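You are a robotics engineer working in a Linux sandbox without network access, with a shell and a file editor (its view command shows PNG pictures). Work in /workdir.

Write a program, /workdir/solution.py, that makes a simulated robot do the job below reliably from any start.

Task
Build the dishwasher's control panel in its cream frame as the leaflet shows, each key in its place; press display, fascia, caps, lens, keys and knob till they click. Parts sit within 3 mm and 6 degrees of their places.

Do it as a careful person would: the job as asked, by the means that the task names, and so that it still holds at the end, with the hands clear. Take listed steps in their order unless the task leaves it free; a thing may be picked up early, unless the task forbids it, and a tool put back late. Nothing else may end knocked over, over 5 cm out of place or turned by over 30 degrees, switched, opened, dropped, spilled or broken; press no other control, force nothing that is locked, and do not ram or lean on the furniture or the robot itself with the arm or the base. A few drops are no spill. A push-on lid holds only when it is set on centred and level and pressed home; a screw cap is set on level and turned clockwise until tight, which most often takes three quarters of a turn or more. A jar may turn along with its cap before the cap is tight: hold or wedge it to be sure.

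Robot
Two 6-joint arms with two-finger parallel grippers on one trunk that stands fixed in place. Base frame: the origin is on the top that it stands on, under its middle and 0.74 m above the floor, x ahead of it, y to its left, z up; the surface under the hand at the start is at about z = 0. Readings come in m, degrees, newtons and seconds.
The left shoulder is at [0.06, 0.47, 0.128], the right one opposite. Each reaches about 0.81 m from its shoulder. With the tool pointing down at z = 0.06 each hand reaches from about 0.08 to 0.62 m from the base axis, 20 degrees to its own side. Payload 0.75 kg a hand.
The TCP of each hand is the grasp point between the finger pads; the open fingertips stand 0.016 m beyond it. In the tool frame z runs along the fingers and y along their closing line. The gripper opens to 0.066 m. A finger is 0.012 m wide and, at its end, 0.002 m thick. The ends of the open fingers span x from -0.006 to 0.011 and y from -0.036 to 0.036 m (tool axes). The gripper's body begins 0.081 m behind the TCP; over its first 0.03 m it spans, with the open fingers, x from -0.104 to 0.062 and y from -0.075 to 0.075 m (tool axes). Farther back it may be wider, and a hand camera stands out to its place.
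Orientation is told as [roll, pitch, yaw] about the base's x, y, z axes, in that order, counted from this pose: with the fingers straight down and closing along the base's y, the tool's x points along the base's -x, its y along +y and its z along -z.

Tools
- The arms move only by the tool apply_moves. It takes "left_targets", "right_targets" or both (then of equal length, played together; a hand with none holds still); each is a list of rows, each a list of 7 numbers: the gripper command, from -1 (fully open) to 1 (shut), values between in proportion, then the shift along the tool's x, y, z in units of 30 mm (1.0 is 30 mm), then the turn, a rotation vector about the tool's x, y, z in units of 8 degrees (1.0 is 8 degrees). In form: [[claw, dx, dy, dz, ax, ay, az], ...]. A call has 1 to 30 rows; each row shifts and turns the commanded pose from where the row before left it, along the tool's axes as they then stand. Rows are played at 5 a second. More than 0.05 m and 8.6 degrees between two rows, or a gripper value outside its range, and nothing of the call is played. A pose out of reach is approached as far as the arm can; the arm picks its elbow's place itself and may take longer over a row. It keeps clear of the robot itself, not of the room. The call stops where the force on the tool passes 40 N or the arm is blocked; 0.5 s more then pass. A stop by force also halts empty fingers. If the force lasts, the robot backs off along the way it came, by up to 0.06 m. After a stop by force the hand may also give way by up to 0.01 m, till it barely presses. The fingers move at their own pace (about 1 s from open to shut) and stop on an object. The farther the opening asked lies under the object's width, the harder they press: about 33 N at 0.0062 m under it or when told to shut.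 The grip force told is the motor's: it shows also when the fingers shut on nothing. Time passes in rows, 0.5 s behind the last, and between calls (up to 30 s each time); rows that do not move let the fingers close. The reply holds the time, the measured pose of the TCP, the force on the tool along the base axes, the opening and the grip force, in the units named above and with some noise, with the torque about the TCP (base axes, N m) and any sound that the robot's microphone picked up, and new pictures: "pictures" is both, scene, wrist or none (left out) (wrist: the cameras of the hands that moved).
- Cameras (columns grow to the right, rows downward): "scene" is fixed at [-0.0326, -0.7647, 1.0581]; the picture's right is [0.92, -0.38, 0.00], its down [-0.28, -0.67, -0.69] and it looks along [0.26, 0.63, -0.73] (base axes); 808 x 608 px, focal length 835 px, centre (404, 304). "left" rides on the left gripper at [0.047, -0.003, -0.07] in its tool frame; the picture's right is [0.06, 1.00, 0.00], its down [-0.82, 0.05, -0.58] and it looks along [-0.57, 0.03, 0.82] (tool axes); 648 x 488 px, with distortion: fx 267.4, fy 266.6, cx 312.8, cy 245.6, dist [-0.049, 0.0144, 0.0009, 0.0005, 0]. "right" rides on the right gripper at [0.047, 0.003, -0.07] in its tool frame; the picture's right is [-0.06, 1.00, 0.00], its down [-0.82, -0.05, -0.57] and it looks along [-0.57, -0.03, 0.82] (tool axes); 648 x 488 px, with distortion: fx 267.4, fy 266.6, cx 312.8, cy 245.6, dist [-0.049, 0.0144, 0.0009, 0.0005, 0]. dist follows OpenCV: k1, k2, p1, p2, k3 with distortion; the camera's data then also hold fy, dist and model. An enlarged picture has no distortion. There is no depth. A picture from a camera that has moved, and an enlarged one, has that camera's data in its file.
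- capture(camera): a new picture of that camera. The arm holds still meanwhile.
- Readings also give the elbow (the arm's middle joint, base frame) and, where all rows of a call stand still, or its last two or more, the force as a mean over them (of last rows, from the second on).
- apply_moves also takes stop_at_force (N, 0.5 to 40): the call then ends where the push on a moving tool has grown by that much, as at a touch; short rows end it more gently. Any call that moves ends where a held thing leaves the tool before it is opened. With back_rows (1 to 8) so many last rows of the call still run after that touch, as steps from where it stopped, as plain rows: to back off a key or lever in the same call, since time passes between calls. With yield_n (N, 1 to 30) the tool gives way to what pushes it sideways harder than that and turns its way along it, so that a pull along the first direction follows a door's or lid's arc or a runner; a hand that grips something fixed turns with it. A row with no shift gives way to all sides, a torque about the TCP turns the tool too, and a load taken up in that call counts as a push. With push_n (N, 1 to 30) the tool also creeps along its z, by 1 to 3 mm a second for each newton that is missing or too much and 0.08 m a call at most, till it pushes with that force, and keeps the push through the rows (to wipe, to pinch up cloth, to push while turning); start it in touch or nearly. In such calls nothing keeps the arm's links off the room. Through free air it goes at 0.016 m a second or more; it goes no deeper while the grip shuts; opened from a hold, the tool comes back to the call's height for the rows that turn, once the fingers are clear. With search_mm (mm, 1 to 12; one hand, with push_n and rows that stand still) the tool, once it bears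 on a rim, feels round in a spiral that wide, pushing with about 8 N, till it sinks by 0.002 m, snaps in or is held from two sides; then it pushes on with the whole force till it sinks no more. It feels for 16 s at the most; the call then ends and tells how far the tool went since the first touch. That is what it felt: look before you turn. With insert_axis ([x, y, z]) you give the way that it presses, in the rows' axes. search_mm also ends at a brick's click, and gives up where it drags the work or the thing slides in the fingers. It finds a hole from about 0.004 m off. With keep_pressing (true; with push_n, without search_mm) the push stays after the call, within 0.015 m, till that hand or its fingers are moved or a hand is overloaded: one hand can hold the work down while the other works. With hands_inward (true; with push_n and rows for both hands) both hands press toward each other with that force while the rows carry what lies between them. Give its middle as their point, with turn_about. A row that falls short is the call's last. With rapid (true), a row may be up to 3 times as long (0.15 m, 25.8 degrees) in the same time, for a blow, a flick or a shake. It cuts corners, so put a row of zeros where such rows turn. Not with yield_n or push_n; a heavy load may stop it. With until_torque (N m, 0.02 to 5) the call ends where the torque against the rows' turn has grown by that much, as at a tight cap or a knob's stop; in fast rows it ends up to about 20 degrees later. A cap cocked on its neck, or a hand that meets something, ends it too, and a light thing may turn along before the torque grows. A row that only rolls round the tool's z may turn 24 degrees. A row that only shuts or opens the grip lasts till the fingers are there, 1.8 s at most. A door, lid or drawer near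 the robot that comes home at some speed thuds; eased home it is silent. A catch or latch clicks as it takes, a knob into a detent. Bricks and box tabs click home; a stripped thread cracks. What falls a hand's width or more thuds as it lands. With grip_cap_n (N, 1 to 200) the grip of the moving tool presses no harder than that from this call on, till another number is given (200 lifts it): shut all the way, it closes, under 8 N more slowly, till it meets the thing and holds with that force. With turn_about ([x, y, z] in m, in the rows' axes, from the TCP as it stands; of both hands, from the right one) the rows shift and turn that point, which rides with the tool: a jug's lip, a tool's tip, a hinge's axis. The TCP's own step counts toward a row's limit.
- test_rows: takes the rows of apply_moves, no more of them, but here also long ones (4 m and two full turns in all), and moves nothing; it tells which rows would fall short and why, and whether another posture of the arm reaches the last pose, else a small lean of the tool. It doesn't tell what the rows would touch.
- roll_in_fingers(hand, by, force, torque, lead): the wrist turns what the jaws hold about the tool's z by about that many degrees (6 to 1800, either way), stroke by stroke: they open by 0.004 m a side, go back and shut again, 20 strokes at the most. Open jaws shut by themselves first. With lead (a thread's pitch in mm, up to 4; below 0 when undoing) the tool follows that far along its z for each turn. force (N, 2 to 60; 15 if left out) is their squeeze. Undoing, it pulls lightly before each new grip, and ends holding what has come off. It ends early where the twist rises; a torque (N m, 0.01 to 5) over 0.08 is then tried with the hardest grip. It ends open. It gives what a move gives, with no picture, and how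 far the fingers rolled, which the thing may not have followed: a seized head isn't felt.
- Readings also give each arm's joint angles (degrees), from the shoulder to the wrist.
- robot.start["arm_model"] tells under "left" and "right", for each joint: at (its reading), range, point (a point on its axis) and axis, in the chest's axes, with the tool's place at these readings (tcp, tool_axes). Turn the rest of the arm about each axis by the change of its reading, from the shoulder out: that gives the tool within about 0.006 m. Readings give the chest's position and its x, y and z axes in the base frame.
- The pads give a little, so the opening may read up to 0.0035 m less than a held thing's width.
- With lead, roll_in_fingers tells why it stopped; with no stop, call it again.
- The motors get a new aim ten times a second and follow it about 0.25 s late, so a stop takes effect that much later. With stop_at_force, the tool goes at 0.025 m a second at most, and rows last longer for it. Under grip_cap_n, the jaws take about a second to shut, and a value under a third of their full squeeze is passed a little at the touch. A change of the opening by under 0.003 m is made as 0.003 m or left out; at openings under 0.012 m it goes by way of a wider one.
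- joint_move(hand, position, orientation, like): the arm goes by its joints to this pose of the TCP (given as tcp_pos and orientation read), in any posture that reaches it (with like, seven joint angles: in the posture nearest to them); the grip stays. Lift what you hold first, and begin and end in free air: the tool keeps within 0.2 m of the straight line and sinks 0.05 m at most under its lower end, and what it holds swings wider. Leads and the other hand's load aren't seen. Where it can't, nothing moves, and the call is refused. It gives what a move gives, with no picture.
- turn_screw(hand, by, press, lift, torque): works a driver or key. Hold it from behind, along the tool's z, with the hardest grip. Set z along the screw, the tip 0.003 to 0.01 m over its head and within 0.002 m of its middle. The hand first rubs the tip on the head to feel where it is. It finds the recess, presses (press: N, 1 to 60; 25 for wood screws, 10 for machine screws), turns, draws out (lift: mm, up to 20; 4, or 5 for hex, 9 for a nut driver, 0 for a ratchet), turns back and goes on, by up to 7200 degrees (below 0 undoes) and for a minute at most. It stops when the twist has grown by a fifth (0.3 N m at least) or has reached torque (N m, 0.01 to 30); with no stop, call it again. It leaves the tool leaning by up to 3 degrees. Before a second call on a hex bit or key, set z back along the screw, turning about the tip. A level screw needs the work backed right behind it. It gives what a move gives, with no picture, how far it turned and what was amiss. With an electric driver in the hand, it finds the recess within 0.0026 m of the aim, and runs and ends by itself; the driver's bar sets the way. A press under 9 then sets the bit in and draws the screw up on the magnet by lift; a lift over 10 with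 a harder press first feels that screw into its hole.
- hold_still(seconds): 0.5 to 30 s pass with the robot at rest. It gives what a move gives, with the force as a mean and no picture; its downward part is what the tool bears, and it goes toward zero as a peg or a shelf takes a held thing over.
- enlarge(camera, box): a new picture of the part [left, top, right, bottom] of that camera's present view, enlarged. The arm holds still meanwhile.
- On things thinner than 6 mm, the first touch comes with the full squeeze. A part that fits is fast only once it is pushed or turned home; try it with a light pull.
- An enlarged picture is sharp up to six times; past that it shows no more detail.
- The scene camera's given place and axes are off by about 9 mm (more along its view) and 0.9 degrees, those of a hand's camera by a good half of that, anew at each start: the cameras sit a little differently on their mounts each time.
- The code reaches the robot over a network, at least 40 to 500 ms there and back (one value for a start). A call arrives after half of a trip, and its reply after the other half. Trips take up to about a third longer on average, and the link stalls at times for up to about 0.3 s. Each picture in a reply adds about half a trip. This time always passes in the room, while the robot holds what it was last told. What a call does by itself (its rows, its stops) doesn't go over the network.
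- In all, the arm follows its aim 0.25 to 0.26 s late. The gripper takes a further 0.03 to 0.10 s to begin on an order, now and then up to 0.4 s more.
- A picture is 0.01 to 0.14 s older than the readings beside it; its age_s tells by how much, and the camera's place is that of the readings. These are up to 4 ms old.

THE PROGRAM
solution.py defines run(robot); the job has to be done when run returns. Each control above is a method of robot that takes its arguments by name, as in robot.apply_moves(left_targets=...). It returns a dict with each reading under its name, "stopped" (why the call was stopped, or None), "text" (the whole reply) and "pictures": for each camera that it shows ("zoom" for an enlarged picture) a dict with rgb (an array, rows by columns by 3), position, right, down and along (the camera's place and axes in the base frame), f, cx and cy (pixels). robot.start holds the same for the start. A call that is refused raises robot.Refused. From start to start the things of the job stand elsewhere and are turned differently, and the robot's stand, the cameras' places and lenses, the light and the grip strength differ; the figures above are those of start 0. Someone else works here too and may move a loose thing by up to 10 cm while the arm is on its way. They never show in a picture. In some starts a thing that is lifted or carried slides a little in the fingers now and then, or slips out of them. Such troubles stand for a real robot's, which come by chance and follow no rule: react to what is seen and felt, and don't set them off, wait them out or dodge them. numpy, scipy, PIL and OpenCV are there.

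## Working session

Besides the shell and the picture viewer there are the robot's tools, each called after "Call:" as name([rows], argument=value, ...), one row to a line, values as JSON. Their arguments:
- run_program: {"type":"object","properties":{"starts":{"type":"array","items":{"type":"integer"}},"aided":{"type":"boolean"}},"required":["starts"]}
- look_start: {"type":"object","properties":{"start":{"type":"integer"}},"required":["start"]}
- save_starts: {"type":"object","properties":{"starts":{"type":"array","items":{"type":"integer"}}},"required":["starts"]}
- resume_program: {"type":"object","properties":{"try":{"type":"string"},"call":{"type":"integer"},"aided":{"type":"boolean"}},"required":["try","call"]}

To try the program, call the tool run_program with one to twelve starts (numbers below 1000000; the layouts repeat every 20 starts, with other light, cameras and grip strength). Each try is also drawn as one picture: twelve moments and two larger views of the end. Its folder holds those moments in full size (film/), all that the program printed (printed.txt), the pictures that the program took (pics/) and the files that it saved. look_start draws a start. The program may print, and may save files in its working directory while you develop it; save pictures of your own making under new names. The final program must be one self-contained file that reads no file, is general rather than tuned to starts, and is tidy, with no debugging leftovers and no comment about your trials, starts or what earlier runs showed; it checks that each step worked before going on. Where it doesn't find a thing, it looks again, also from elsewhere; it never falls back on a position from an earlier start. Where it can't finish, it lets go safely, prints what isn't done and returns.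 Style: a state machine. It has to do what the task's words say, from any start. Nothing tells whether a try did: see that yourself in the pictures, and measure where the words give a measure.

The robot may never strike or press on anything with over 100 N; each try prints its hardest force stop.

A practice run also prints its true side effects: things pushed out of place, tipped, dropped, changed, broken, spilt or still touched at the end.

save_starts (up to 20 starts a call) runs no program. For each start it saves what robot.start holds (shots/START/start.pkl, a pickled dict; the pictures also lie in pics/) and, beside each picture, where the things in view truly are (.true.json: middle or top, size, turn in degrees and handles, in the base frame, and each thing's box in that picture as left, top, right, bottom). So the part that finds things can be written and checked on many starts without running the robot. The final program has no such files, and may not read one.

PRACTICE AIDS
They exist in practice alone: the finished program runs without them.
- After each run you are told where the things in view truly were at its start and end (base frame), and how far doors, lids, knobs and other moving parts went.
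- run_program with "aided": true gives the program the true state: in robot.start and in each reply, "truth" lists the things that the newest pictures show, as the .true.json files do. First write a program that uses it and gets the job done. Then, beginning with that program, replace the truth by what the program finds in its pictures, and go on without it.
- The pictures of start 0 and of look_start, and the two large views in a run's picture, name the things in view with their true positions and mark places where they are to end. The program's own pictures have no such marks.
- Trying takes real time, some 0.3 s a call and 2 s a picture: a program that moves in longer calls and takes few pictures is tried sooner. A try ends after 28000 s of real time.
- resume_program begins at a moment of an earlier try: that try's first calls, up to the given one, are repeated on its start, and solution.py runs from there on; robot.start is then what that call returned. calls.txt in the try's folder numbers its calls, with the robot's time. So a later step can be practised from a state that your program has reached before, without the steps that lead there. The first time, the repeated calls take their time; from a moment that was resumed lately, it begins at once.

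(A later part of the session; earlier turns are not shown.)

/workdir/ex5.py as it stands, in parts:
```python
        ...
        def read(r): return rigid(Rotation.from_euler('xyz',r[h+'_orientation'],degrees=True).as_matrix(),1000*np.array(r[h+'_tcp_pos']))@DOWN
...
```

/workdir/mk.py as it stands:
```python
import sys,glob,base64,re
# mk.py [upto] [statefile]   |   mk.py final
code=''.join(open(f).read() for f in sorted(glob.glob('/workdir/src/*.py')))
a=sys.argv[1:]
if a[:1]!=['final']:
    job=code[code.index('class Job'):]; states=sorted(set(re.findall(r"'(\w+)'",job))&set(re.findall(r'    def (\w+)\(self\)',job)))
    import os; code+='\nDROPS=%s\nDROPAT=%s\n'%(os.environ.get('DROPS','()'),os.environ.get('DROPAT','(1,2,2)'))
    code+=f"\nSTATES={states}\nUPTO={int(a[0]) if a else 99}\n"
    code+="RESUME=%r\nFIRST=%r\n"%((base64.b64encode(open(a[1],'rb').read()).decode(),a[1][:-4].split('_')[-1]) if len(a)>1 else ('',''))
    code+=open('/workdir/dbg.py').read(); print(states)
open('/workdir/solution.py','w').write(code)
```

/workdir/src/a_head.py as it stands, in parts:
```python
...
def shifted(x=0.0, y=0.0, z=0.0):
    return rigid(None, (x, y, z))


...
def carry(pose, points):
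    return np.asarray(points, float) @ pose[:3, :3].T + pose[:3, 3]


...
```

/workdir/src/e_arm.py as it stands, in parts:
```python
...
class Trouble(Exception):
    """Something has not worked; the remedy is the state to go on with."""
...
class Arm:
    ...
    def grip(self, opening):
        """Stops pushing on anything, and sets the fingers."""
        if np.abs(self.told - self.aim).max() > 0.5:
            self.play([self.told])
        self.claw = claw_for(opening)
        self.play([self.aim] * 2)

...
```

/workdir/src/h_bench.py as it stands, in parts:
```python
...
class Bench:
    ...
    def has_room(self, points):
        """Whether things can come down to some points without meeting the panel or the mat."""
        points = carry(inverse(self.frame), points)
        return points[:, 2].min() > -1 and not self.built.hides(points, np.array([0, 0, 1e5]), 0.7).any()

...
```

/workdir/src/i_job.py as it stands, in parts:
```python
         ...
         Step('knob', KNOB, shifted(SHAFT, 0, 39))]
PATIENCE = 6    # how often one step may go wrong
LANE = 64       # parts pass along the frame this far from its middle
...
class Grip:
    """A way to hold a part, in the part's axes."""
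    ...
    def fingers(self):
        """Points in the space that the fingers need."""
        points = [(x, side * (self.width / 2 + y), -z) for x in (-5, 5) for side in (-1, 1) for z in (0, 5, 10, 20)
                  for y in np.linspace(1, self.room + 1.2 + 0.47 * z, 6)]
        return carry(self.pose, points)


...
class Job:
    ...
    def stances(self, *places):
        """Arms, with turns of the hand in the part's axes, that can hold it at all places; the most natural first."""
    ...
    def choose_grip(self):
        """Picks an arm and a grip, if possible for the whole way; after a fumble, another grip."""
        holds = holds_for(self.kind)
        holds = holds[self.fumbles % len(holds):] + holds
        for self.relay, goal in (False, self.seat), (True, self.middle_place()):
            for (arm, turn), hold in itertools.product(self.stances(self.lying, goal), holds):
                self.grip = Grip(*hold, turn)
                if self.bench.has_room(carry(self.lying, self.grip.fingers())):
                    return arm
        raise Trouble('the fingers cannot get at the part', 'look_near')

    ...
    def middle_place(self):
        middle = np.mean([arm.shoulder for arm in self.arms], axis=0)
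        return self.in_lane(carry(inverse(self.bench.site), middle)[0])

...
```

```bash
cd /workdir && cat dbg.py mock.py sm.py st.py vf.py dev.py
```

```text
# ======================= development wrapper
import pickle, io, os, base64, time as _time
np.set_printoptions(precision=2,suppress=True,linewidth=200)
LOG=open('log.txt','w'); FITS=[]; NCALL=[0]; CLOCK=[0]; JOB=[None]; STATE=['']
def log(*a): __import__('builtins').print(f'[{NCALL[0]} {CLOCK[0]:.0f}s]',*a,file=LOG,flush=True)
NAMES={'circuit board':'circuit board','light guide':'light guide','display':'display module','fascia':'panel fascia','end cap':'end cap','lens':'display lens','power key':'power key','option key':'option key','start key':'start key','dial ring':'dial ring','knob':'programme knob'}
TF=[None];LAST=[None];LM=['']
def truth(T):
    J=JOB[0]
    for t in T:
        if t['name']=='panel frame': TF[0]=planar(1000*t['centre'][0],1000*t['centre'][1],22,t['yaw'])
    if TF[0] is None or not J.todo: return
    st=J.todo[0]; c=[]
    for t in T:
        if t['name']==NAMES[st.kind.name]:
            p=carry(inverse(TF[0]@st.seat),1000*np.array(t['centre'])); c.append((np.linalg.norm(p),p,t))
    LAST[0]=[t for _,_,t in c]
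    if STATE[0] in('search','look_near','approach'):
        if c and J.lying is not None:
            _,p,t=min(c,key=lambda q:np.linalg.norm(1000*np.array(q[2]['centre'][:2])-J.lying[:2,3])); m=('   LOST',carry(inverse(TF[0]),1000*np.array(t['centre'])),'yaw',round(t['yaw']-yaw_of(TF[0])),'tilt',t['tilt'])
            if str(m)!=LM[0]: log(*m)
            LM[0]=str(m)
    elif c:
        _,p,t=min(c,key=lambda q:q[0]); log('   TRUE %.1f %.1f foot %.1f top %.1f'%(p[0],p[1],*(1000*np.array(t['foot_top_z'])-22-st.seat[2,3])),'yaw',round(t['yaw']-yaw_of(TF[0]),2),'tilt',t['tilt'])
class Spy:
    def __init__(s,r): s._r=r; s.start=r.start; s.Refused=r.Refused
    def __getattr__(s,n):
        def f(**k):
            NCALL[0]+=1; r=getattr(s._r,n)(**k); CLOCK[0]=r.get('clock',CLOCK[0])
            if r.get('truth') and r.get('pictures') and STATE[0]!='survey': truth(r['truth'])
            extra=[l for l in r['text'].split('\n') if l.strip() and not l.startswith(('left joints','right joints','truth','stops so far','left_','right_','clock','chest','picture'))]
            if n not in('capture','enlarge') and extra: log('   SAYS',' | '.join(extra).replace('the commanded pose is now the measured one','').replace('(the readings are from after the stop)',''))
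            return r
        return f
_fi=Fit.__init__
def _fit(s,pictures,shape,guess,doubt,reaches=(8,4,3),blockers=(),start=None):
    _fi(s,pictures,shape,guess,doubt,reaches,blockers,start)
    if STATE[0]=='survey' or len(pictures)>1: return
    p=pictures[0]
    if not hasattr(p,'n'):
        p.n=p.call; cv2.imwrite(f'p{p.n:04d}.jpg',np.round(p.rgb).astype('uint8')[:,:,::-1],[cv2.IMWRITE_JPEG_QUALITY,97])
    J=JOB[0]; name='built' if shape is J.bench.built else 'part'
    FITS.append(dict(n=p.n,state=STATE[0],step=len(STEPS)-len(J.todo),what=name,pic={k:(np.packbits(v) if k=='free' else v) for k,v in vars(p).items() if k!='rgb'},guess=guess,pose=s.pose,doubt=doubt,share=s.share,count=s.count,blockers=[b[1] for b in blockers],hand=J.arm.pose,frame=J.bench.frame,opening=J.arm.opening))
    log(f'   fit {name} p{p.n} n={s.count} share={s.share:.2f} moved',twist_of(inverse(guess)@s.pose),'strain %.1f'%s.strain)
Fit.__init__=_fit
_placed=Arm.placed
def _plc(a,d):
    p=_placed(a,d); p.call=NCALL[0]; return p
Arm.placed=_plc
_play=Arm.play
def _pl(a,aims):
    r=_play(a,aims); J=JOB[0]; o=''
    if STATE[0] in VERBOSE and J.todo and len(aims):
        t=twist_of(inverse(J.seat)@a.pose@(J.held if J.held is not None else inverse(shifted(z=J.kind.face[2])@J.grip.turn)))
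        log('   play',len(aims),o or '',t,'F',a.force,'open %.0f'%a.opening)
    return r
Arm.play=_pl
VERBOSE=('align','insert','press','seek')
_me=Job.measure
def _mea(J,*a,**k):
    r=_me(J,*a,**k); log('   EST',twist_of(inverse(J.seat)@J.arm.pose@J.held),'held',twist_of(J.grip.pose@J.held)); return r
Job.measure=_mea
_fm=Job.feel_mat
def _fma(J):
    z=J.lying[2,3]; _fm(J); log('   MAT seen %.1f felt %.1f'%(z-22,J.lying[2,3]-22),J.arm.force)
Job.feel_mat=_fma
def _pk(p): return {**vars(p),'rgb':cv2.imencode('.jpg',np.round(p.rgb).astype('uint8'),[cv2.IMWRITE_JPEG_QUALITY,95])[1],'free':cv2.imencode('.png',p.free)[1]}
def _up(pd):
    p=Picture.__new__(Picture); p.__dict__.update(pd); p.rgb=cv2.imdecode(pd['rgb'],1).astype('float32'); p.free=cv2.imdecode(pd['free'],0); return p
def _dump(J):
    d={k:v for k,v in vars(J).items() if k not in('start','bench','todo','arms','arm','grip','survey')}
    d['arms']=[{k:(vars(v) if k=='chain' else v) for k,v in vars(a).items() if k!='robot'} for a in J.arms]
    d['arm']=J.arms.index(J.arm); d['done']=len(STEPS)-len(J.todo); d['call']=NCALL[0]; d['grip']=J.grip and vars(J.grip); B=J.bench
    d['bench']=dict(site=B.site,frame=B.frame,doubt=B.doubt,lookouts=[_pk(p) for p in B.lookouts],ruled_out=[])
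    return pickle.dumps(d)
def _load(robot,b):
    d=pickle.loads(b); J=Job.__new__(Job); done=d.pop('done'); NCALL[0]=d.pop('call'); J.__dict__.update(d); J.arms=[]
    for ad in d['arms']:
        a=Arm.__new__(Arm); a.__dict__.update(ad); a.robot=robot; a.chain=Chain.__new__(Chain); a.chain.__dict__.update(ad['chain']); J.arms.append(a)
    J.bench=B=Bench(None); B.__dict__.update(d['bench']); B.lookouts=[_up(p) for p in B.lookouts]; J.grip=J.grip and Grip(**J.grip)
    J.arm=J.arms[d['arm']]; J.todo=STEPS[done:]
    for st in STEPS[:done]: B.built.include(st.kind.shape,st.seat)
    return J
_hunt=Bench.hunt
def _hu(B,pictures,kind,around):
    t0=_time.process_time(); r=_hunt(B,pictures,kind,around); J=JOB[0]
    pickle.dump(dict(pics=[_pk(p) for p in pictures],step=len(STEPS)-len(J.todo),around=around,frame=B.frame,truth=LAST[0],tf=TF[0],found=r),open(f'hunt{NCALL[0]:04d}.pkl','wb'))
    log('   HUNT',None if r is None else (carry(inverse(B.frame)@r,(0,0,kind.face[2]/2)),'yaw %.0f tilt %.0f'%(yaw_of(inverse(B.frame)@r),tilt_of(r))),'%.0fs'%(_time.process_time()-t0)); return r
Bench.hunt=_hu
_cs=colour_shares
def colour_shares(p,k,pose):
    r=_cs(p,k,pose); log('   colour %.2f %.2f'%tuple(r)); return r
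_mv=Arm.move
def _mov(a,*g,**k):
    _mv(a,*g,**k); m=np.linalg.norm((a.pose-g[-1])[:3,3])
    if m>9 and not k.get('touching'): log('   MISS %.0f'%m,(a.pose-g[-1])[:3,3])
Arm.move=_mov
# emulated drops: DROPS = share of steps in which the fingers open at a random moment of the carry
import random as _rnd
DROP=dict(step=None,left=None)
_ca=Arm._call
def _cal(a,control,**k):
    J=JOB[0]; key=a.side+'_targets'
    if DROPS and control=='apply_moves' and J and J.held is not None and STATE[0] in('bring','align','set_down'):
        n=len(STEPS)-len(J.todo)
        if DROP['step']!=n:
            _rnd.seed(int(1e6*abs(a.told[0,3]))); DROP.update(step=n,left=_rnd.choice(DROPAT) if n in DROPS else None,leg=0)
        f=__import__('sys')._getframe(); names=[]
        while f: names.append(f.f_code.co_name); f=f.f_back
        if DROP['left'] is not None and 'carry_to' in names:
            DROP['leg']+=1; rows=k[key]
            if DROP['leg']>=DROP['left'] and (STATE[0]=='bring' or DROP['left']==1):
                cut=_rnd.randint(max(1,len(rows)//4),max(1,len(rows)-2)); DROP['left']=None; op=claw_for(J.grip.width+6)
                rows=rows[:cut]+[[op]+r[1:] for r in rows[cut:cut+2]]; log('   DROP at row',cut,'of',len(k[key]))
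                _ca(a,control,**{key:rows}); r=_ca(a,control,**{key:[[1,0,0,0,0,0,0]]}); r['stopped']='dropped on purpose'; return r
    return _ca(a,control,**k)
Arm._call=_cal
def _wrap(name):
    f=getattr(Job,name)
    def g(J):
        STATE[0]=name
        if name in('find','recover','bring'): open(f's{NCALL[0]:04d}_{name}.pkl','wb').write(_dump(J))
        log(name.upper(),J.todo[0].name if J.todo else '',J.arm.side)
        if name=='find' and len(STEPS)-len(J.todo)>=UPTO: return 'finish'
        try: return f(J)
        except Trouble as t: raise
    setattr(Job,name,g)
for _n in STATES: _wrap(_n)
def run(robot):
    robot=Spy(robot)
    if RESUME: J=_load(robot,base64.b64decode(RESUME)); first=J.survey; J.survey=lambda:FIRST
    else: J=Job(robot)
    JOB[0]=J
    global print
    import builtins; _p=builtins.print; print=lambda *a:(log('PRINT',*a),_p(*[str(x)[:70] for x in a]))
    try: J.run()
    finally:
        pickle.dump(FITS,open('fits.pkl','wb')); log('friction',[a.friction for a in J.arms])
# kinematic stand-in for smoke tests: runs solution.py (dev or final build) with stubbed perception
import sys,os,pickle,random,importlib.util,numpy as np,json,traceback
def main(n,chaos,seed=0):
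    os.makedirs('/tmp/mock',exist_ok=True); os.chdir('/tmp/mock'); random.seed(seed)
    sp=importlib.util.spec_from_file_location('solution','/workdir/solution.py'); S=importlib.util.module_from_spec(sp); sys.modules['solution']=S; sp.loader.exec_module(S)
    st=pickle.load(open(f'/workdir/shots/{n}/start.pkl','rb')); y0=[85,35,-15][n]
    site=S.planar(278,y0,22,-90); G={}
    place={'circuit board':[(-220,130)],'fascia':[(220,130)],'display':[(-235,45)],'light guide':[(-345,45)],'lens':[(-300,203)],'end cap':[(-395,130),(395,130)],'option key':[(205,45),(305,45),(405,45)],'start key':[(255,45)],'power key':[(355,45)],'dial ring':[(200,207)],'knob':[(290,207)]}
    ji=S.Job.__init__
    def init(J,r): ji(J,r); G['J']=J
    S.Job.__init__=init
    S.Job.find_frame=lambda J:site
    def add(c,p): c.views.append(0); c.tips=1; c.pins=1; return True
    S.Calibration.add=add
    def sight(p,k,*a,**kw):
        J=G['J']; i=sum(s.kind is k for s in S.STEPS[:14-len(J.todo)]); return [(0.9,site@S.shifted(*uv,k.rest)) for uv in place[k.name][i:]]
    S.sightings=sight
    fi=S.Fit.__init__
    def fit(s,pictures,shape,guess,doubt,reaches=(3,),blockers=(),start=None):
        fi(s,pictures,shape,guess,doubt,reaches[-1:],blockers,start); s.pose=guess; s.change=np.zeros(6); s.strain=0; s.count=300; s.share=0.3 if random.random()<chaos else 0.95
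    S.Fit.__init__=fit
    bp=S.likely_poses
    def lp(p,sh,groups,*a,**k):
        gs=[g[len(g)//2:len(g)//2+1] for g in groups]; bp(p,sh,gs[:2],*a,**k); J=G['J']
        ref=J.lying if J.held is None else J.arm.pose@J.held
        if sh is J.bench.built: ref=J.bench.frame
        return sorted([g[0] for g in gs],key=lambda g:np.abs(g-ref)[:3,:3].sum())
    S.likely_poses=lp
    cs=S.colour_shares; S.colour_shares=lambda *a:(cs(*a),(0.9,0.1))[1]
    fp=S.Bench.free_places; S.Bench.free_places=lambda B,k,w:(fp(B,k,w),[w])[1]
    if hasattr(S,'mock_patch'): pass
    exec(open('/workdir/mockx.py').read(),{'S':S,'G':G,'site':site,'np':np,'random':random,'chaos':chaos})
    class R:
        start=st
        class Refused(Exception): pass
        cmd={}; op={'left':66,'right':66}; clock=0; has=False; calls=0
        def apply_moves(r,**k):
            J=G['J']; side='left' if 'left_targets' in k else 'right'; a=J.arms[side=='right']; rows=k[side+'_targets']; r.calls+=1
            assert 1<=len(rows)<=30; json.dumps(k); c=r.cmd.setdefault(side,a.told.copy()); text='';stopped=None
            for row in rows:
                t=np.array(row[1:])*S.ROW_UNITS; assert np.linalg.norm(t[:3])<=50 and np.linalg.norm(t[3:])<=8.6 and abs(row[0])<=1; c=c@S.pose_of(t)
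            r.cmd[side]=c; r.clock+=0.2*len(rows)+0.8; f=sys._getframe(); names=[]
            while f: names.append(f.f_code.co_name); f=f.f_back
            told=c
            if 'push' in names or 'rub' in names: told=a.told
            if 'press' in names and 'push' in names and random.random()>0.4: text='heard: snap'
            if 'grasp' in names and 'grip' in names and rows[-1][0]>0.9: r.has=random.random()>chaos
            if rows[-1][0]<0.9: r.has=False
            if r.has and 'grip' not in names and random.random()<chaos/2: r.has=False; stopped='stopped in row 1: the held thing left the tool; x'
            op=J.grip.width-1 if r.has else 33*(1-rows[-1][0])
            q=a.chain.solve(told,a.angles if np.linalg.norm((told-a.told)[:3,3])<30 else a.angles_for(told@S.TIPS) if a.angles_for(told@S.TIPS) is not None else a.angles)
            q=a.angles if q is None else q; q7=np.zeros(7); q7[S.JOINTS]=q
            e=S.Rotation.from_matrix((told@S.inverse(S.DOWN))[:3,:3]).as_euler('xyz',degrees=True)
            return {side+'_tcp_pos':told[:3,3]/1000,side+'_orientation':e,side+'_joint angles':q7,side+'_opening':op/1000,side+'_force':[0,0,0],side+'_gripper_force':0,'text':text,'stopped':stopped,'clock':r.clock,'pictures':{}}
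        def capture(r,camera): r.calls+=1; return {'text':'','stopped':None,'pictures':{camera:st['pictures'][camera]}}
        def enlarge(r,camera,box):
            json.dumps(box); assert 0<=box[0]<box[2]<=648 and 0<=box[1]<box[3]<=488,box
            r.calls+=1; return {'text':'','stopped':None,'pictures':{'zoom':st['pictures'][camera]}}
    r=R(); S.run(r); print('layout',n,'clock',round(r.clock),'calls',r.calls)
if __name__=='__main__':
    for n in map(int,sys.argv[1]): main(n,float(sys.argv[2]),int(sys.argv[3]) if len(sys.argv)>3 else n)
import sys,re,glob
# one line a step: sm.py RUN
for d in sorted(glob.glob(f'runs/{sys.argv[1]}*')):
    print('==',d[5:]); cur=None; out=[]; ev=[]; npush=0
    for l in open(d+'/log.txt'):
        m=re.match(r'\[(\d+) (\d+)s\] +(\w+)(.*)',l)
        if not m: continue
        n,t,k,rest=m.groups(); rest=rest.strip()
        if k=='FIND':
            nm=rest.rsplit(' ',1)[0]
            if nm!=cur:
                if cur is not None: print('  ',cur[:9].ljust(9),' '.join(ev))
                cur=nm; ev=[f'@{n}']
        if k.isupper() and k not in('TRUE','EST','MAT','SAYS','PRINT','LOST','HUNT','MISS','DROP'): state=k; np_=0
        if k=='MAT': ev.append('m'+'/'.join(re.findall(r'-?\d+\.\d',rest)[:2]))
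        if k=='play' and state=='INSERT':
            v=[float(x) for x in re.findall(r'-?\d+\.?\d*',rest)]
            if v[0]>20: ev.append('RUB%.1f'%v[3])
            elif np_==0: ev.append('in(%.1f,%.1f,%.1f)'%tuple(v[1:4]))
            np_+=1
        if k=='SAYS':
            if 'heard' in rest: ev.append(re.search(r'heard: *([\w ,]+)',rest).group(1).strip()); want=state=='PRESS'
            if 'limit at' in rest: ev.append('STOP'+re.search(r'limit at (\d+)',rest).group(1))
        elif k=='play' and ev and ev[-1]=='snap' and state=='PRESS':
            v=[float(x) for x in re.findall(r'-?\d+\.?\d*',rest)]; ev[-1]='snap(%.0fN z%.1f)'%(v[9],v[3])
        if k=='PRINT': ev.append(f'<<{n}:'+rest.split(': ',1)[-1][-45:]+'>>')
        if k=='fit' and float(re.search(r'share=(\S+)',rest).group(1))<0.7 and state!='SEARCH': ev.append(f"{state[:3].lower()}-{rest.split()[0]}{rest.split()[1]}={re.search(r'share=(\S+)',rest).group(1)}")
    print('  ',(cur or '')[:9].ljust(9),' '.join(ev),f'end {t}s')
import sys,re,glob,numpy as np,collections
np.set_printoptions(precision=1,suppress=True,linewidth=200,floatmode='fixed')
H={'circuit board':40,'light guide':12,'display':11.2,'fascia':20.2,'cap':17,'lens':9,'key':14,'dial ring':6.4,'knob':18}
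D=collections.defaultdict(list);E=collections.defaultdict(list);M=collections.defaultdict(list)
num=lambda s:[float(x) for x in re.findall(r'-?\d+\.?\d*',s)]
for d in [d for a in sys.argv[1:] for d in sorted(glob.glob(f'runs/{a}*'))]:
    T=None;last=None;fin=None;kind=None
    for l in open(d+'/log.txt'):
        m=re.match(r'\[(\d+) (\d+)s\] +(\w+)(.*)',l)
        if not m: continue
        n,t,k,rest=m.groups(); rest=rest.strip()
        if k=='FIND':
            if fin is not None and state in('CHECK','VERIFY'): E[kind].append(fin)
            nm=rest.rsplit(' ',1)[0]; kind=next((h for h in H if nm.endswith(h)),None); fin=None
        if k=='TRUE' and kind: v=num(rest); T=np.array([v[0],v[1],(v[2]+v[3]-H[kind])/2,v[4]]); fin=T
        elif k=='fit' and 'part' in rest: sh=float(re.search(r'share=(\S+)',rest).group(1))
        elif k=='EST' and T is not None: v=num(rest); last=np.r_[np.array(v[:3])-T[:3],v[6:9],v[10],sh]
        elif k=='MAT': M[kind].append(num(rest)[:2])
        elif k=='INSERT' and last is not None: D[kind].append(last); last=None
        if k.isupper() and k not in('TRUE','EST','MAT','SAYS','PRINT','LOST','HUNT','MISS','DROP'): state=k
print('kind: est-true uvz, held xyz pitch, share | sd | final true uvz yaw | sd | mat seen felt')
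for k in H:
    if D[k]: a=np.array(D[k]); e=np.array(E[k] or [[9]*4]); print(k[:7].ljust(7),len(a),a.mean(0),a.std(0)[:3],'|',e.mean(0),e.std(0),np.mean(M[k],0) if M[k] else '')
from dev import *
def load(run):
    run=sorted(glob.glob(f'/workdir/runs/{run}*'))[0]; F=pickle.load(open(run+'/fits.pkl','rb'))
    for f in F: f['run']=run
    return F
def pic(f):
    p=Picture.__new__(Picture);p.__dict__.update(f['pic']);p.rgb=cv2.imread(f"{f['run']}/p{f['n']:04d}.jpg")[:,:,::-1].astype('float32')
    p.free=np.unpackbits(f['pic']['free']).reshape(p.rgb.shape[:2]);return p
def built(k):
    b=Shape().include(FRAME.shape)
    for st in STEPS[:k]: b.include(st.kind.shape,st.seat)
    return b
def item(f,which='pose'):
    k=f['step'];part=STEPS[min(k,13)].kind.shape
    return (part,f[which],[(built(k),b) for b in f['blockers']]) if f['what']=='part' else (built(k),f[which],[(part,b) for b in f['blockers']])
if __name__=='__main__':
    ims=[];lab=[]
    for a in sys.argv[1:]:
        if '_' in a: F=load(a); continue
        raw=a.endswith('r'); n=int(a.rstrip('rg')); fs=[f for f in F if f['n']==n]
        last={f['what']:f for f in fs}.values()
        ims.append(draw(pic(fs[0]),[] if raw else [item(f,'guess' if a.endswith('g') else 'pose') for f in last]));lab.append(f"{a} {fs[0]['state']}")
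    sheet(ims,labels=lab,c=2 if len(ims)==4 else 3)
import glob,pickle,sys,os
def load_src(upto=None):
    code=''.join(open(f).read() for f in sorted(glob.glob('/workdir/src/*.py')) if upto is None or os.path.basename(f)[0]<=upto)
    open('/workdir/_built.py','w').write(code)
load_src()
from _built import *
def draw(pic,items,scale=1,gam=0.75,spread=0.7):
    im=(255*(np.clip(pic.rgb,0,255)/255.)**gam).astype('uint8')[:,:,::-1].copy()
    im[pic.free==0]=(im[pic.free==0]*0.6+np.array([60,0,40])).astype('uint8')
    if scale!=1: im=cv2.resize(im,None,fx=scale,fy=scale,interpolation=cv2.INTER_CUBIC)
    for it in items:
        sh,pose=it[:2]
        t=Trace(pic,sh,pose,3,it[2] if len(it)>2 else ())
        if not len(t.points): continue
        for p,h in zip(t.pixels,t.hits(pose)):
            cv2.circle(im,tuple(int(v) for v in ((p+0.5)*scale-0.5)*16),16,(0,255,255) if h else (0,0,255),-1,cv2.LINE_AA,4)
    return im
def sheet(ims,name='v/a.png',c=3,labels=None):
    H=max(i.shape[0] for i in ims);W=max(i.shape[1] for i in ims); out=[]
    for k,i in enumerate(ims):
        o=np.zeros((H,W,3),np.uint8);o[:i.shape[0],:i.shape[1]]=i
        if labels: cv2.putText(o,str(labels[k]),(5,18),0,0.55,(255,255,0),2)
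        out.append(o)
    c=min(c,len(out))
    while len(out)%c: out.append(out[0]*0)
    cv2.imwrite('/workdir/'+name,np.vstack([np.hstack(out[i:i+c]) for i in range(0,len(out),c)]))
def ortho(pic,pose,x0,x1,y0,y1,z,res=6,grid=10):
    xs=np.arange(x0,x1,1/res);ys=np.arange(y1,y0,-1/res)
    X,Y=np.meshgrid(xs,ys);P=np.dstack([X,Y,X*0+z])
    uv=pic.project(carry(inverse(pic.pose)@pose,P))
    im=pic.colours(uv)*pic.shows(uv,0)[...,None]
    im=(255*(np.clip(im,0,255)/255.)**0.7).astype('uint8')[:,:,::-1].copy()
    if grid:
        for x in np.arange(np.ceil(x0/grid)*grid,x1,grid):
            u=int(round((x-x0)*res));im[::3,u]=(0,255,255);cv2.putText(im,'%g'%x,(u+2,12),0,0.4,(0,0,255))
        for y in np.arange(np.ceil(y0/grid)*grid,y1,grid):
            v=min(int(round((y1-y)*res)),im.shape[0]-1);im[v,::3]=(0,255,255);cv2.putText(im,'%g'%y,(2,v-2),0,0.4,(0,0,255))
    return im
def aspic(d):
    p=Picture.__new__(Picture);p.__dict__.update(d);p.rgb=p.rgb.astype(np.float32);return p
def hand(x,y,z,yaw,lean=0): return planar(x,y,z,yaw)@turned('y',-lean)@DOWN
class Fake:
    Refused=KeyError
    def __init__(s,n): s.start=pickle.load(open(f'/workdir/shots/{n%20}/start.pkl','rb'))
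np.set_printoptions(precision=2,suppress=True,linewidth=200)
```

```bash
cd /workdir && cp -r src bak/src_018 && python3 - <<'E'
import re
s=open('mk.py').read()
s=s.replace("states=sorted(set(re.findall(r\"'(\\w+)'\",job))&","states=sorted(set(re.findall(r\"'(\\w+)'\",job)+['recover'])&")
open('mk.py','w').write(s)
s=open('src/i_job.py').read()
old=s[s.index("        for self.relay, goal in (False, self.seat), (True, self.middle_place()):"):s.index("        raise Trouble('the fingers cannot get at the part'")]
new='''        ways = (False, self.seat), (True, self.middle_place())
        for slack, (self.relay, goal) in itertools.product((0, 2, 5), ways):
            for (arm, turn), hold in itertools.product(self.stances(self.lying, goal), holds):
                self.grip = Grip(*hold, turn)
                if self.bench.has_room(carry(shifted(z=slack) @ self.lying, self.grip.fingers())):
                    return arm
'''
s=s.replace(old,new).replace("PATIENCE = 6 ","PATIENCE = 8 ")
open('src/i_job.py','w').write(s)
E
python3 mk.py 14 && time python3 mock.py 012 0 && time python3 mock.py 1 0.08
```

```text
['advance', 'align', 'approach', 'bring', 'check', 'find', 'finish', 'grasp', 'insert', 'look_near', 'press', 'recover', 'search', 'set_down', 'survey']
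The panel is built.
layout 0 clock 712 calls 443
The panel is built.
layout 1 clock 657 calls 420
The panel is built.
layout 2 clock 600 calls 396
circuit board: stopped in row 1: the held thing left the tool
light guide: the fingers did not get hold of it
right end cap: stopped in row 1: the held thing left the tool
lens: stopped in row 1: the held thing left the tool
On/Off key: stopped in row 1: the held thing left the tool
On/Off key: it does not sit in its place
On/Off key: the fingers cannot get at the part
On/Off key: the fingers cannot get at the part
On/Off key: the fingers cannot get at the part
On/Off key: the fingers cannot get at the part
On/Off key: the fingers cannot get at the part
On/Off key: the fingers cannot get at the part
On/Off key: the fingers cannot get at the part
Not done: On/Off key, Half key, Dry key, Delay key, Start key, dial ri
layout 1 clock 466 calls 298
real	0m34.251s
user	0m33.262s
sys	0m1.674s

real	0m21.572s
user	0m21.129s
sys	0m0.771s
```

Call:
run_program(starts=[6,11,0], aided=true)

```text
start 6: the program ran to its end; ended at 561 s after 314 calls; force stops 9, the hardest at 43 N; side effects: none; picture: runs/018_start6/film.png
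truly, at the start (base frame, m): circuit board middle [0.408, 0.255, 0.05], turned -90.0 degrees; light guide middle [0.323, 0.38, 0.028], turned -90.0 degrees; dial ring middle [0.485, -0.165, 0.025], turned -90.0 degrees; display module middle [0.323, 0.27, 0.028], turned -90.0 degrees; panel fascia middle [0.408, -0.185, 0.032], turned -90.0 degrees; end cap middle [0.408, 0.43, 0.031], turned -90.0 degrees; end cap middle [0.408, -0.36, 0.031], turned -90.0 degrees; display lens middle [0.481, 0.335, 0.027], turned -90.0 degrees; power key middle [0.323, -0.32, 0.029], turned -90.0 degrees; option key middle [0.323, -0.17, 0.029], turned -90.0 degrees; option key middle [0.323, -0.27, 0.029], turned -90.0 degrees; option key middle [0.323, -0.37, 0.029], turned -90.0 degrees; start key middle [0.323, -0.22, 0.029], turned -90.0 degrees; programme knob middle [0.485, -0.255, 0.031], turned -90.0 degrees; panel frame middle [0.278, 0.035, 0.033], turned -90.0 degrees; panel kit board middle [0.363, 0.035, 0.016], turned -90.0 degrees
truly, at the end (base frame, m): circuit board middle [0.278, 0.035, 0.05], turned -90.0 degrees; dial ring middle [0.485, -0.165, 0.025], turned -90.0 degrees; display module middle [0.28, 0.017, 0.037], turned -90.0 degrees; panel fascia middle [0.278, 0.036, 0.051], turned -90.0 degrees; end cap middle [0.408, 0.43, 0.031], turned -90.0 degrees; end cap middle [0.408, -0.36, 0.031], turned -90.0 degrees; display lens middle [0.481, 0.335, 0.027], turned -90.0 degrees; power key middle [0.323, -0.32, 0.029], turned -90.0 degrees; option key middle [0.323, -0.17, 0.029], turned -90.0 degrees; option key middle [0.323, -0.27, 0.029], turned -90.0 degrees; option key middle [0.323, -0.37, 0.029], turned -90.0 degrees; start key middle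 [0.323, -0.22, 0.029], turned -90.0 degrees; programme knob middle [0.485, -0.255, 0.031], turned -90.0 degrees
fascia: it did not click
fascia: it did not click
fascia: it did not click
fascia: it did not click
fascia: it did not click
fascia: it did not click
fascia: it did not click
fascia: it did not click
fascia: it did not click
Not done: fascia, left end cap, right end cap, lens, On/Off key, Half

start 11: the program ran to its end; ended at 815 s after 491 calls; force stops 1, the hardest at 42 N; side effects: none; picture: runs/018_start11/film.png
truly, at the start (base frame, m): circuit board middle [0.408, 0.205, 0.05], turned -90.0 degrees; light guide middle [0.323, 0.33, 0.028], turned -90.0 degrees; dial ring middle [0.485, -0.215, 0.025], turned -90.0 degrees; display module middle [0.323, 0.22, 0.028], turned -90.0 degrees; panel fascia middle [0.408, -0.235, 0.032], turned -90.0 degrees; end cap middle [0.408, 0.38, 0.031], turned -90.0 degrees; end cap middle [0.408, -0.41, 0.031], turned -90.0 degrees; power key middle [0.323, -0.37, 0.029], turned -90.0 degrees; option key middle [0.323, -0.22, 0.029], turned -90.0 degrees; option key middle [0.323, -0.32, 0.029], turned -90.0 degrees; option key middle [0.323, -0.42, 0.029], turned -90.0 degrees; start key middle [0.323, -0.27, 0.029], turned -90.0 degrees; programme knob middle [0.485, -0.305, 0.031], turned -90.0 degrees; panel frame middle [0.278, -0.015, 0.033], turned -90.0 degrees; panel kit board middle [0.363, -0.015, 0.016], turned -90.0 degrees; panel leaflet middle [0.648, 0.009, 0.133], turned -91.0 degrees
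truly, at the end (base frame, m): circuit board middle [0.278, -0.014, 0.05], turned -90.0 degrees; dial ring middle [0.278, -0.124, 0.057], turned -90.0 degrees; panel fascia middle [0.278, -0.014, 0.049], turned -90.0 degrees; end cap middle [0.278, 0.136, 0.046], turned -90.0 degrees; end cap middle [0.278, -0.165, 0.046], turned -90.0 degrees; display lens middle [0.28, -0.032, 0.052], turned -90.0 degrees; power key middle [0.269, 0.105, 0.054], turned -89.0 degrees; option key middle [0.269, 0.074, 0.054], turned -90.0 degrees; option key middle [0.269, 0.048, 0.054], turned -90.0 degrees; option key middle [0.269, 0.022, 0.054], turned -90.0 degrees; start key middle [0.269, -0.084, 0.054], turned -90.0 degrees; programme knob middle [0.279, -0.124, 0.07], turned -90.0 degrees
fascia: it did not click
The panel is built.

start 0: the program ran to its end; ended at 904 s after 502 calls; force stops 0; side effects: none; picture: runs/018_start0/film.png
truly, at the start (base frame, m): circuit board middle [0.408, 0.305, 0.05], turned -90.0 degrees; light guide middle [0.323, 0.43, 0.028], turned -90.0 degrees; dial ring middle [0.485, -0.115, 0.025], turned -90.0 degrees; display module middle [0.323, 0.32, 0.028], turned -90.0 degrees; panel fascia middle [0.408, -0.135, 0.032], turned -90.0 degrees; end cap middle [0.408, 0.48, 0.031], turned -90.0 degrees; end cap middle [0.408, -0.31, 0.031], turned -90.0 degrees; display lens middle [0.481, 0.385, 0.027], turned -90.0 degrees; power key middle [0.323, -0.27, 0.029], turned -90.0 degrees; option key middle [0.323, -0.12, 0.029], turned -90.0 degrees; option key middle [0.323, -0.22, 0.029], turned -90.0 degrees; option key middle [0.323, -0.32, 0.029], turned -90.0 degrees; start key middle [0.323, -0.17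, 0.029], turned -90.0 degrees; programme knob middle [0.485, -0.205, 0.031], turned -90.0 degrees; panel frame middle [0.278, 0.085, 0.033], turned -90.0 degrees; panel kit board middle [0.363, 0.085, 0.016], turned -90.0 degrees
truly, at the end (base frame, m): circuit board middle [0.279, 0.085, 0.05], turned -90.0 degrees; dial ring middle [0.279, -0.025, 0.057], turned -90.0 degrees; panel fascia middle [0.278, 0.085, 0.049], turned -90.0 degrees; end cap middle [0.278, 0.235, 0.046], turned -90.0 degrees; end cap middle [0.278, -0.065, 0.046], turned -90.0 degrees; display lens middle [0.28, 0.067, 0.052], turned -90.0 degrees; power key middle [0.269, 0.204, 0.054], turned -90.0 degrees; option key middle [0.269, 0.173, 0.054], turned -90.0 degrees; option key middle [0.269, 0.147, 0.054], turned -90.0 degrees; option key middle [0.269, 0.121, 0.054], turned -90.0 degrees; start key middle [0.27, 0.015, 0.054], turned -90.0 degrees; programme knob middle [0.279, -0.025, 0.07], turned -90.0 degrees; panel frame middle [0.278, 0.085, 0.033], turned -90.0 degrees; panel kit board middle [0.363, 0.085, 0.016], turned -90.0 degrees
The panel is built.
```

```bash
cd /workdir && python3 sm.py 018 | cut -c1-330; python3 st.py 018; grep -h MISS runs/018*/log.txt | head -20; grep -h colour runs/018*/log.txt | awk '{printf "%s/%s ", $4,$5}'
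```

```text
== 018_start0
   circuit b @44 in(-0.9,-0.3,2.0)
   light gui @66 app-partp68=0.60 m1.5/1.4 in(-0.7,0.4,1.1)
   display   @89 m1.1/1.3 in(0.1,-0.2,1.6) snap(19N z0.5)
   fascia    @118 in(1.5,-0.4,2.7) snap(22N z1.5)
   left end  @146 app-partp149=0.48 app-partp149=0.44 m0.2/2.2 in(0.4,1.3,8.0) RUB1.4 snap(23N z0.9)
   right end @180 app-partp183=0.53 app-partp183=0.54 m1.0/0.3 in(0.2,0.7,5.9) RUB1.8 snap(19N z0.2)
   lens      @213 m2.3/2.7 bri-partp225=0.47 in(0.5,0.3,1.2) snap(19N z0.3)
   On/Off ke @245 m0.2/0.8 app-partp261=0.68 m0.8/1.0 in(0.5,0.5,1.4) snap(9N z0.9)
   Half key  @287 m0.7/0.7 app-partp303=0.65 app-partp303=0.53 m0.8/1.1 in(0.0,0.5,1.7) snap(10N z1.0)
   Dry key   @333 m0.8/0.8 app-partp349=0.69 m0.8/1.0 in(0.4,0.5,1.3) snap(11N z1.2)
   Delay key @380 m0.5/0.7 in(-0.2,0.1,1.8) snap(13N z3.1)
   Start key @415 m0.1/0.7 in(-0.9,0.4,1.4) snap(2N z0.1)
   dial ring @444 m-0.5/0.5 in(-1.4,-0.1,4.4) RUB1.4
   knob      @471 m-0.0/0.6 in(-0.9,0.5,3.2) snap(21N z-0.7) <<502:The panel is built.>> end 904s
== 018_start11
   circuit b @44 in(0.3,0.1,2.9)
   light gui @65 m1.4/1.3 in(1.0,0.7,4.4) RUB1.5
   display   @89 m0.6/1.2 in(1.9,0.3,4.8) RUB1.3 snap(14N z0.8)
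   fascia    @121 in(-0.5,-0.1,2.4) che-builtp144=0.17 STOP42 <<152:it did not click>> che-builtp154=0.17 snap(29N z0.1)
   left end  @159 app-partp162=0.47 app-partp162=0.47 m-0.1/1.7 in(-0.8,-0.6,2.2) snap(17N z1.2)
   right end @187 app-partp190=0.52 app-partp190=0.55 m-0.3/-0.3 in(-0.6,0.5,8.4) RUB1.0 snap(27N z1.2)
   lens      @226 m1.3/1.9 ali-partp240=0.60 in(0.6,0.4,2.4) snap(24N z1.2)
   On/Off ke @258 app-partp261=0.68 app-partp261=0.59 m-3.1/-0.1 in(-0.9,0.5,5.0) RUB3.0 snap(36N z1.3)
   Half key  @298 app-partp300=0.50 app-partp300=0.63 m0.2/0.4 in(0.2,-0.0,1.8) snap(37N z0.3)
   Dry key   @334 m0.3/0.1 in(-0.6,0.1,2.0) snap(15N z0.9)
   Delay key @366 m0.2/-0.1 in(-1.0,0.6,6.8) RUB5.8 snap(14N z0.2)
   Start key @399 app-partp401=0.64 app-partp401=0.64 m1.5/0.1 bri-partp409=0.69 in(-0.2,0.5,2.4) snap(14N z-0.0)
   dial ring @432 m-1.6/-0.4 in(-0.9,1.2,4.9) RUB4.8 RUB0.0
   knob      @458 m-1.1/-0.7 in(-0.4,0.8,0.8) snap(25N z-0.9) <<491:The panel is built.>> end 815s
== 018_start6
   circuit b @44 in(0.9,-0.3,1.5)
   light gui @63 m1.1/0.9 bri-partp74=0.62 bri-partp74=0.69 ali-partp76=0.66 in(-0.1,0.2,2.4) RUB2.0 RUB1.9
   display   @89 m-0.0/0.8 in(-0.5,0.1,2.7) RUB1.1 snap(19N z0.3)
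   fascia    @126 bri-builtp134=0.66 in(0.2,0.7,2.0) che-builtp151=0.69 STOP40 <<158:it did not click>> che-builtp160=0.50 STOP40 <<167:it did not click>> in(0.5,-0.2,2.1) STOP41 <<195:it did not click>> STOP41 <<204:it did not click>> in(-0.1,-0.4,1.6) STOP41 <<234:it did not click>> STOP41 <<244:it did not click>> in(0.0,0.5,1
kind: est-true uvz, held xyz pitch, share | sd | final true uvz yaw | sd | mat seen felt
circuit 3 [ 0.2  0.1  0.1 -0.3  0.0 -1.3  0.3  0.9] [0.1 0.3 0.3] | [9.0 9.0 9.0 9.0] [0.0 0.0 0.0 0.0] 
light g 3 [ 4.5  0.4  0.8 -0.1  0.0 -0.5 -0.1  0.9] [6.6 0.2 0.3] | [9.0 9.0 9.0 9.0] [0.0 0.0 0.0 0.0] [1.3 1.2]
display 3 [-0.1  0.2  0.0 -0.3  0.0  0.2 -0.2  1.0] [0.4 0.6 0.2] | [9.0 9.0 9.0 9.0] [0.0 0.0 0.0 0.0] [0.6 1.1]
fascia  7 [-0.0  0.4 -0.8 -0.3  0.0 -0.6  0.1  0.9] [0.4 0.4 0.3] | [9.0 9.0 9.0 9.0] [0.0 0.0 0.0 0.0] 
cap     4 [-0.2  0.1  0.6 -0.1  0.0  0.3 -0.3  1.0] [0.6 0.5 0.3] | [9.0 9.0 9.0 9.0] [0.0 0.0 0.0 0.0] [0.2 1.0]
lens    2 [ 0.0  0.6 -0.1  0.0  0.0 -1.8  0.1  0.9] [0.8 0.1 0.1] | [9.0 9.0 9.0 9.0] [0.0 0.0 0.0 0.0] [1.8 2.3]
key     10 [ 0.1  0.0  0.3  0.1 -0.0 -0.3  0.2  1.0] [0.4 0.5 0.5] | [9.0 9.0 9.0 9.0] [0.0 0.0 0.0 0.0] [0.3 0.6]
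dial ri 2 [ 0.3 -0.0  0.4  0.5 -0.0 -0.0  0.1  1.0] [0.2 0.5 0.3] | [9.0 9.0 9.0 9.0] [0.0 0.0 0.0 0.0] [-1.1  0.0]
knob    2 [-0.6 -0.5 -0.0 -0.0 -0.1  0.5 -0.2  0.9] [0.0 0.3 0.2] | [9.0 9.0 9.0 9.0] [0.0 0.0 0.0 0.0] [-0.6 -0.0]
[127 249s]    MISS 13 [  0.24  -1.19 -12.92]
[260 498s]    MISS 11 [ -1.44   2.46 -10.12]
[217 382s]    MISS 10 [-1.13 -5.95 -8.05]
[266 472s]    MISS 9 [ 0.83 -2.2  -9.07]
[312 546s]    MISS 12 [ -0.21  -0.1  -11.57]
[345 596s]    MISS 10 [-2.31  1.04 -9.59]
[380 650s]    MISS 9 [-0.34  0.55 -9.15]
0.54/0.00 1.00/0.00 0.89/0.00 0.83/0.00 1.00/0.00 1.00/0.00 1.00/0.00 1.00/0.00 1.00/0.06 1.00/0.00 1.00/0.00 1.00/0.00 1.00/0.00 1.00/0.12 1.00/0.00 1.00/0.00 0.96/0.00 0.48/0.00 1.00/0.00 0.95/0.00 0.88/0.00 1.00/0.00 1.00/0.00 0.98/0.00 0.94/0.12 1.00/0.02 1.00/0.06 1.00/0.03 1.00/0.00 0.82/0.09 0.99/0.00 0.96/0.00 0.49/0.00 0.86/0.00 0.91/0.00 0.88/0.00 0.93/0.03 0.93/0.03 0.93/0.02 0.92/0.02 
```

```bash
cd /workdir && awk '/FIND fascia/{p=1} p' runs/018_start6/log.txt | head -90 | cut -c1-200
```

```text
[126 248s] FIND fascia left
[126 248s] APPROACH fascia left
[129 265s]    LOST [221. 131.  10.] yaw 0 tilt 0
[129 265s]    fit part p129 n=736 share=0.93 moved [ 0.28  0.11  0.16  0.15  0.08 -0.05] strain 0.5
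[129 265s]    fit part p129 n=736 share=0.93 moved [0.29 0.12 0.16 0.15 0.08 0.56] strain 0.5
[129 265s]    fit part p129 n=736 share=0.93 moved [ 0.27  0.1   0.16  0.15  0.08 -0.66] strain 0.5
[129 265s]    colour 0.88 0.00
[129 265s] GRASP fascia right
[132 271s] BRING fascia right
[134 275s]    TRUE 31.0 63.0 foot 20.5 top 43.5 yaw -0.0 tilt 0
[134 275s]    fit part p134 n=702 share=0.82 moved [ 0.25  0.06  0.02  0.24  0.15 -0.09] strain 0.7
[134 275s]    fit part p134 n=702 share=0.82 moved [ 0.25  0.07  0.01  0.29  0.16 -0.09] strain 0.4
[134 275s]    fit part p134 n=702 share=0.82 moved [ 0.25  0.07  0.61  0.29 -0.38 -0.09] strain 0.4
[134 275s]    fit part p134 n=702 share=0.82 moved [ 0.25  0.07 -0.59  0.29  0.69 -0.1 ] strain 0.5
[134 275s]    fit built p134 n=625 share=0.66 moved [-0.87 -0.11 -0.74  0.59  0.11 -0.03] strain 1.3
[134 275s]    EST [31.   63.63 21.48 -0.34 -0.57  0.28] held [-0.63  0.06  0.75  0.32  0.19 -0.09]
[135 279s] ALIGN fascia right
[136 279s]    TRUE 1.0 -1.0 foot 40.5 top 62.5 yaw -0.0 tilt 1
[136 279s]    fit part p136 n=702 share=0.88 moved [ 0.02  0.02  0.01  0.07 -0.   -0.01] strain 0.3
[136 279s]    fit built p136 n=291 share=0.87 moved [ 0.14  0.22  0.55  0.21 -0.07 -0.05] strain 1.2
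[136 279s]    EST [ 0.8  -0.27 40.77 -0.15 -0.3  -0.02] held [-0.61  0.08  0.76  0.39  0.18 -0.1 ]
[137 281s]    play 7  [-0.81  0.91 14.26  0.19  0.39 -0.03] F [-0.2 -2.  -2. ] open 58
[138 281s]    TRUE -1.0 0.0 foot 13.5 top 36.5 yaw -0.0 tilt 1
[138 281s]    fit part p138 n=703 share=0.89 moved [-0.12  0.03 -0.06  0.04 -0.    0.  ] strain 0.5
[138 281s]    fit built p138 n=121 share=0.97 moved [-0.17  0.13  0.17  0.05 -0.02  0.03] strain 0.6
[138 281s]    EST [-0.75  0.85 14.03  0.17  0.4  -0.06] held [-0.73  0.11  0.7   0.43  0.18 -0.1 ]
[139 283s]    play 4  [-0.55  0.94  9.53  0.06  0.11 -0.06] F [1.3 4.5 0.3] open 58
[140 285s]    play 4  [-0.79  0.92  7.83  0.06  0.21 -0.07] F [-0.3  1.5 -1. ] open 58
[141 286s]    play 4  [ 0.09  0.76  7.53 -0.05  0.01 -0.06] F [-1.  -1.6 -2.1] open 58
[142 288s]    play 4  [ 0.37 -0.65  7.74 -0.06 -0.19 -0.06] F [-1.3 -2.1 -2.4] open 58
[143 289s]    play 4  [ 0.32 -0.48  5.64 -0.06 -0.09 -0.07] F [3.6 9.8 0.3] open 58
[144 291s]    play 4  [ 0.37 -0.51 10.64 -0.06 -0.19 -0.05] F [ 0.7  2.2 -2.3] open 58
[145 292s]    play 4  [ 0.33 -0.04  7.64 -0.05 -0.09 -0.06] F [-3.4 -7.8 -3.2] open 58
[145 292s] INSERT fascia right
[146 294s]    play 6  [0.2  0.65 2.03 0.07 0.21 0.21] F [2.3 5.4 1.3] open 58
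[147 295s]    play 1  [0.2  0.65 2.03 0.07 0.21 0.21] F [ 1.2  3.6 -0.1] open 58
[148 296s]    play 2  [0.3  0.67 2.13 0.08 0.22 0.61] F [1.9 4.7 0.3] open 63
[149 298s]    play 5  [ 0.91  0.96 12.12 -0.24  0.15  1.17] F [-1.3 -1.9 -3.1] open 63
[149 298s] CHECK fascia right
[151 300s]    TRUE 0.0 0.0 foot 1.5 top 24.5 yaw -0.0 tilt 1
[151 300s]    fit built p151 n=51 share=0.69 moved [ 0.07 -0.04  0.23 -0.01  0.07  0.01] strain 0.4
[151 300s]    fit part p151 n=734 share=0.89 moved [-0.13  0.8   1.45  0.02  0.46  0.16] strain 1.2
[151 300s] PRESS fascia right
[152 301s]    play 4  [-24.6    4.57  11.75   0.01  -0.21   0.07] F [ 0.1 -0.6 -0.5] open 0
[153 303s]    play 4  [-24.41   3.14   5.76  -0.18   0.01   0.12] F [-3.2 -7.5 -2.9] open 0
[154 305s]    play 5  [-25.12   3.53   2.46  -0.08   0.19  -0.2 ] F [2.2 6.1 2.2] open 0
[155 306s]    play 5  [-24.87   3.81   1.95  -0.09   0.09  -0.3 ] F [ 0.2 -0.5 23.7] open 0
[156 308s]    play 5  [-24.97   3.81   1.85  -0.09   0.09  -0.3 ] F [ 3.4  5.  33.9] open 0
[157 310s]    SAYS stopped in row 5 (right hand): the force on the tool passed its limit at 40 N ; 
[157 310s]    play 5  [-24.66   5.38   2.43   0.02   0.28  -0.41] F [-0.8 -2.2  1.6] open 0
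[158 312s]    play 6  [-27.08   4.28  21.28   0.03   0.09   0.03] F [1.8 4.5 1.1] open 0
[158 312s] PRINT fascia: it did not click
[158 312s] CHECK fascia right
[160 313s]    TRUE 1.0 0.0 foot 1.5 top 23.5 yaw -0.0 tilt 1
[160 313s]    fit built p160 n=4 share=0.50 moved [-0.    0.01 -0.01 -0.   -0.   -0.  ] strain 0.0
[160 313s]    fit part p160 n=735 share=0.87 moved [ 0.2   2.1   2.23 -0.24  0.54  0.02] strain 2.8
[160 313s] PRESS fascia right
[161 315s]    play 4  [-23.33   4.98  16.12   0.14   0.29   0.14] F [1.2 3.  0.8] open 0
[162 317s]    play 4  [-25.67   5.65   9.44   0.03   0.1    0.15] F [-0.1 -1.5  0.4] open 0
[163 318s]    play 5  [-25.43   5.48   2.33   0.14   0.39   0.19] F [ 3.9 11.6  7.6] open 0
[164 320s]    play 5  [-25.22   5.56   1.72   0.13   0.19   0.1 ] F [ 3.2  6.8 29.5] open 0
[165 322s]    play 5  [-25.32   5.67   1.82   0.14   0.39   0.09] F [ -4.1 -10.8  27.4] open 0
[166 324s]    SAYS stopped in row 5 (right hand): the force on the tool passed its limit at 40 N ; 
[166 324s]    play 5  [-25.52   6.33   2.21   0.24   0.38  -0.01] F [-0.9 -2.9 -0.6] open 0
[167 325s]    play 6  [-25.06   4.58  19.47  -0.09  -0.3    0.12] F [-0.3 -1.3 -0.3] open 0
[167 325s] PRINT fascia: it did not click
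[167 325s] APPROACH fascia right
[170 334s]    LOST [ 0. -1. 29.] yaw 0 tilt 1
[170 334s]    fit part p170 n=678 share=0.91 moved [-0.97 -0.09  1.85 -0.52  0.21 -0.05] strain 1.1
[170 334s]    fit part p170 n=678 share=0.91 moved [-0.99 -0.07  1.85 -0.52  0.21  0.56] strain 1.1
[170 334s]    fit part p170 n=678 share=0.91 moved [-0.96  0.7   1.85 -0.52  0.21 -0.66] strain 1.1
[170 334s]    colour 0.93 0.03
[170 334s] GRASP fascia left
[173 340s] BRING fascia left
[175 343s]    TRUE -2.0 62.0 foot 39.5 top 63.5 yaw -0.0 tilt 1
[175 343s]    fit part p175 n=635 share=0.89 moved [-0.04 -0.05 -2.42 -0.2   0.29 -0.  ] strain 2.0
[175 343s]    fit built p175 n=310 share=0.90 moved [ 1.57  0.45 -0.79 -0.17 -0.41  0.48] strain 1.6
[175 343s]    EST [-1.21 64.03 41.28 -0.4   0.86 -0.42] held [-0.46 -0.04 -1.84 -0.14  0.33 -0.  ]
[176 346s] ALIGN fascia left
[177 346s]    TRUE -1.0 -4.0 foot 45.5 top 67.5 yaw -0.0 tilt 1
[177 346s]    fit part p177 n=635 share=0.84 moved [ 0.03  0.05 -0.01  0.06 -0.    0.01] strain 0.4
[177 346s]    fit part p177 n=635 share=0.84 moved [ 0.03  0.07 -0.02  0.15 -0.01  0.01] strain 0.2
[177 346s]    fit part p177 n=635 share=0.84 moved [ 0.03  0.07 -0.61  0.15 -0.54  0.01] strain 0.3
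[177 346s]    fit part p177 n=635 share=0.84 moved [0.03 0.07 0.58 0.15 0.53 0.01] strain 0.3
[177 346s]    fit built p177 n=135 share=0.93 moved [-0.39  0.44  0.46 -0.01  0.13 -0.15] strain 1.1
[177 346s]    EST [-0.71 -1.86 46.38  0.08  0.22 -0.07] held [-0.44  0.   -1.85 -0.07  0.33  0.01]
[178 349s]    play 7  [ 1.36  2.73 13.09  0.28 -0.28 -0.07] F [-0.7  2.9 -1.8] open 57
[179 349s]    TRUE 1.0 2.0 foot 11.5 top 34.5 yaw -0.0 tilt 1
[179 349s]    fit part p179 n=635 share=0.83 moved [ 0.01 -0.01 -0.01  0.   -0.01 -0.02] strain 0.2
[179 349s]    fit part p179 n=635 share=0.83 moved [ 0.01 -0.02 -0.02  0.   -0.01 -0.02] strain 0.0
```

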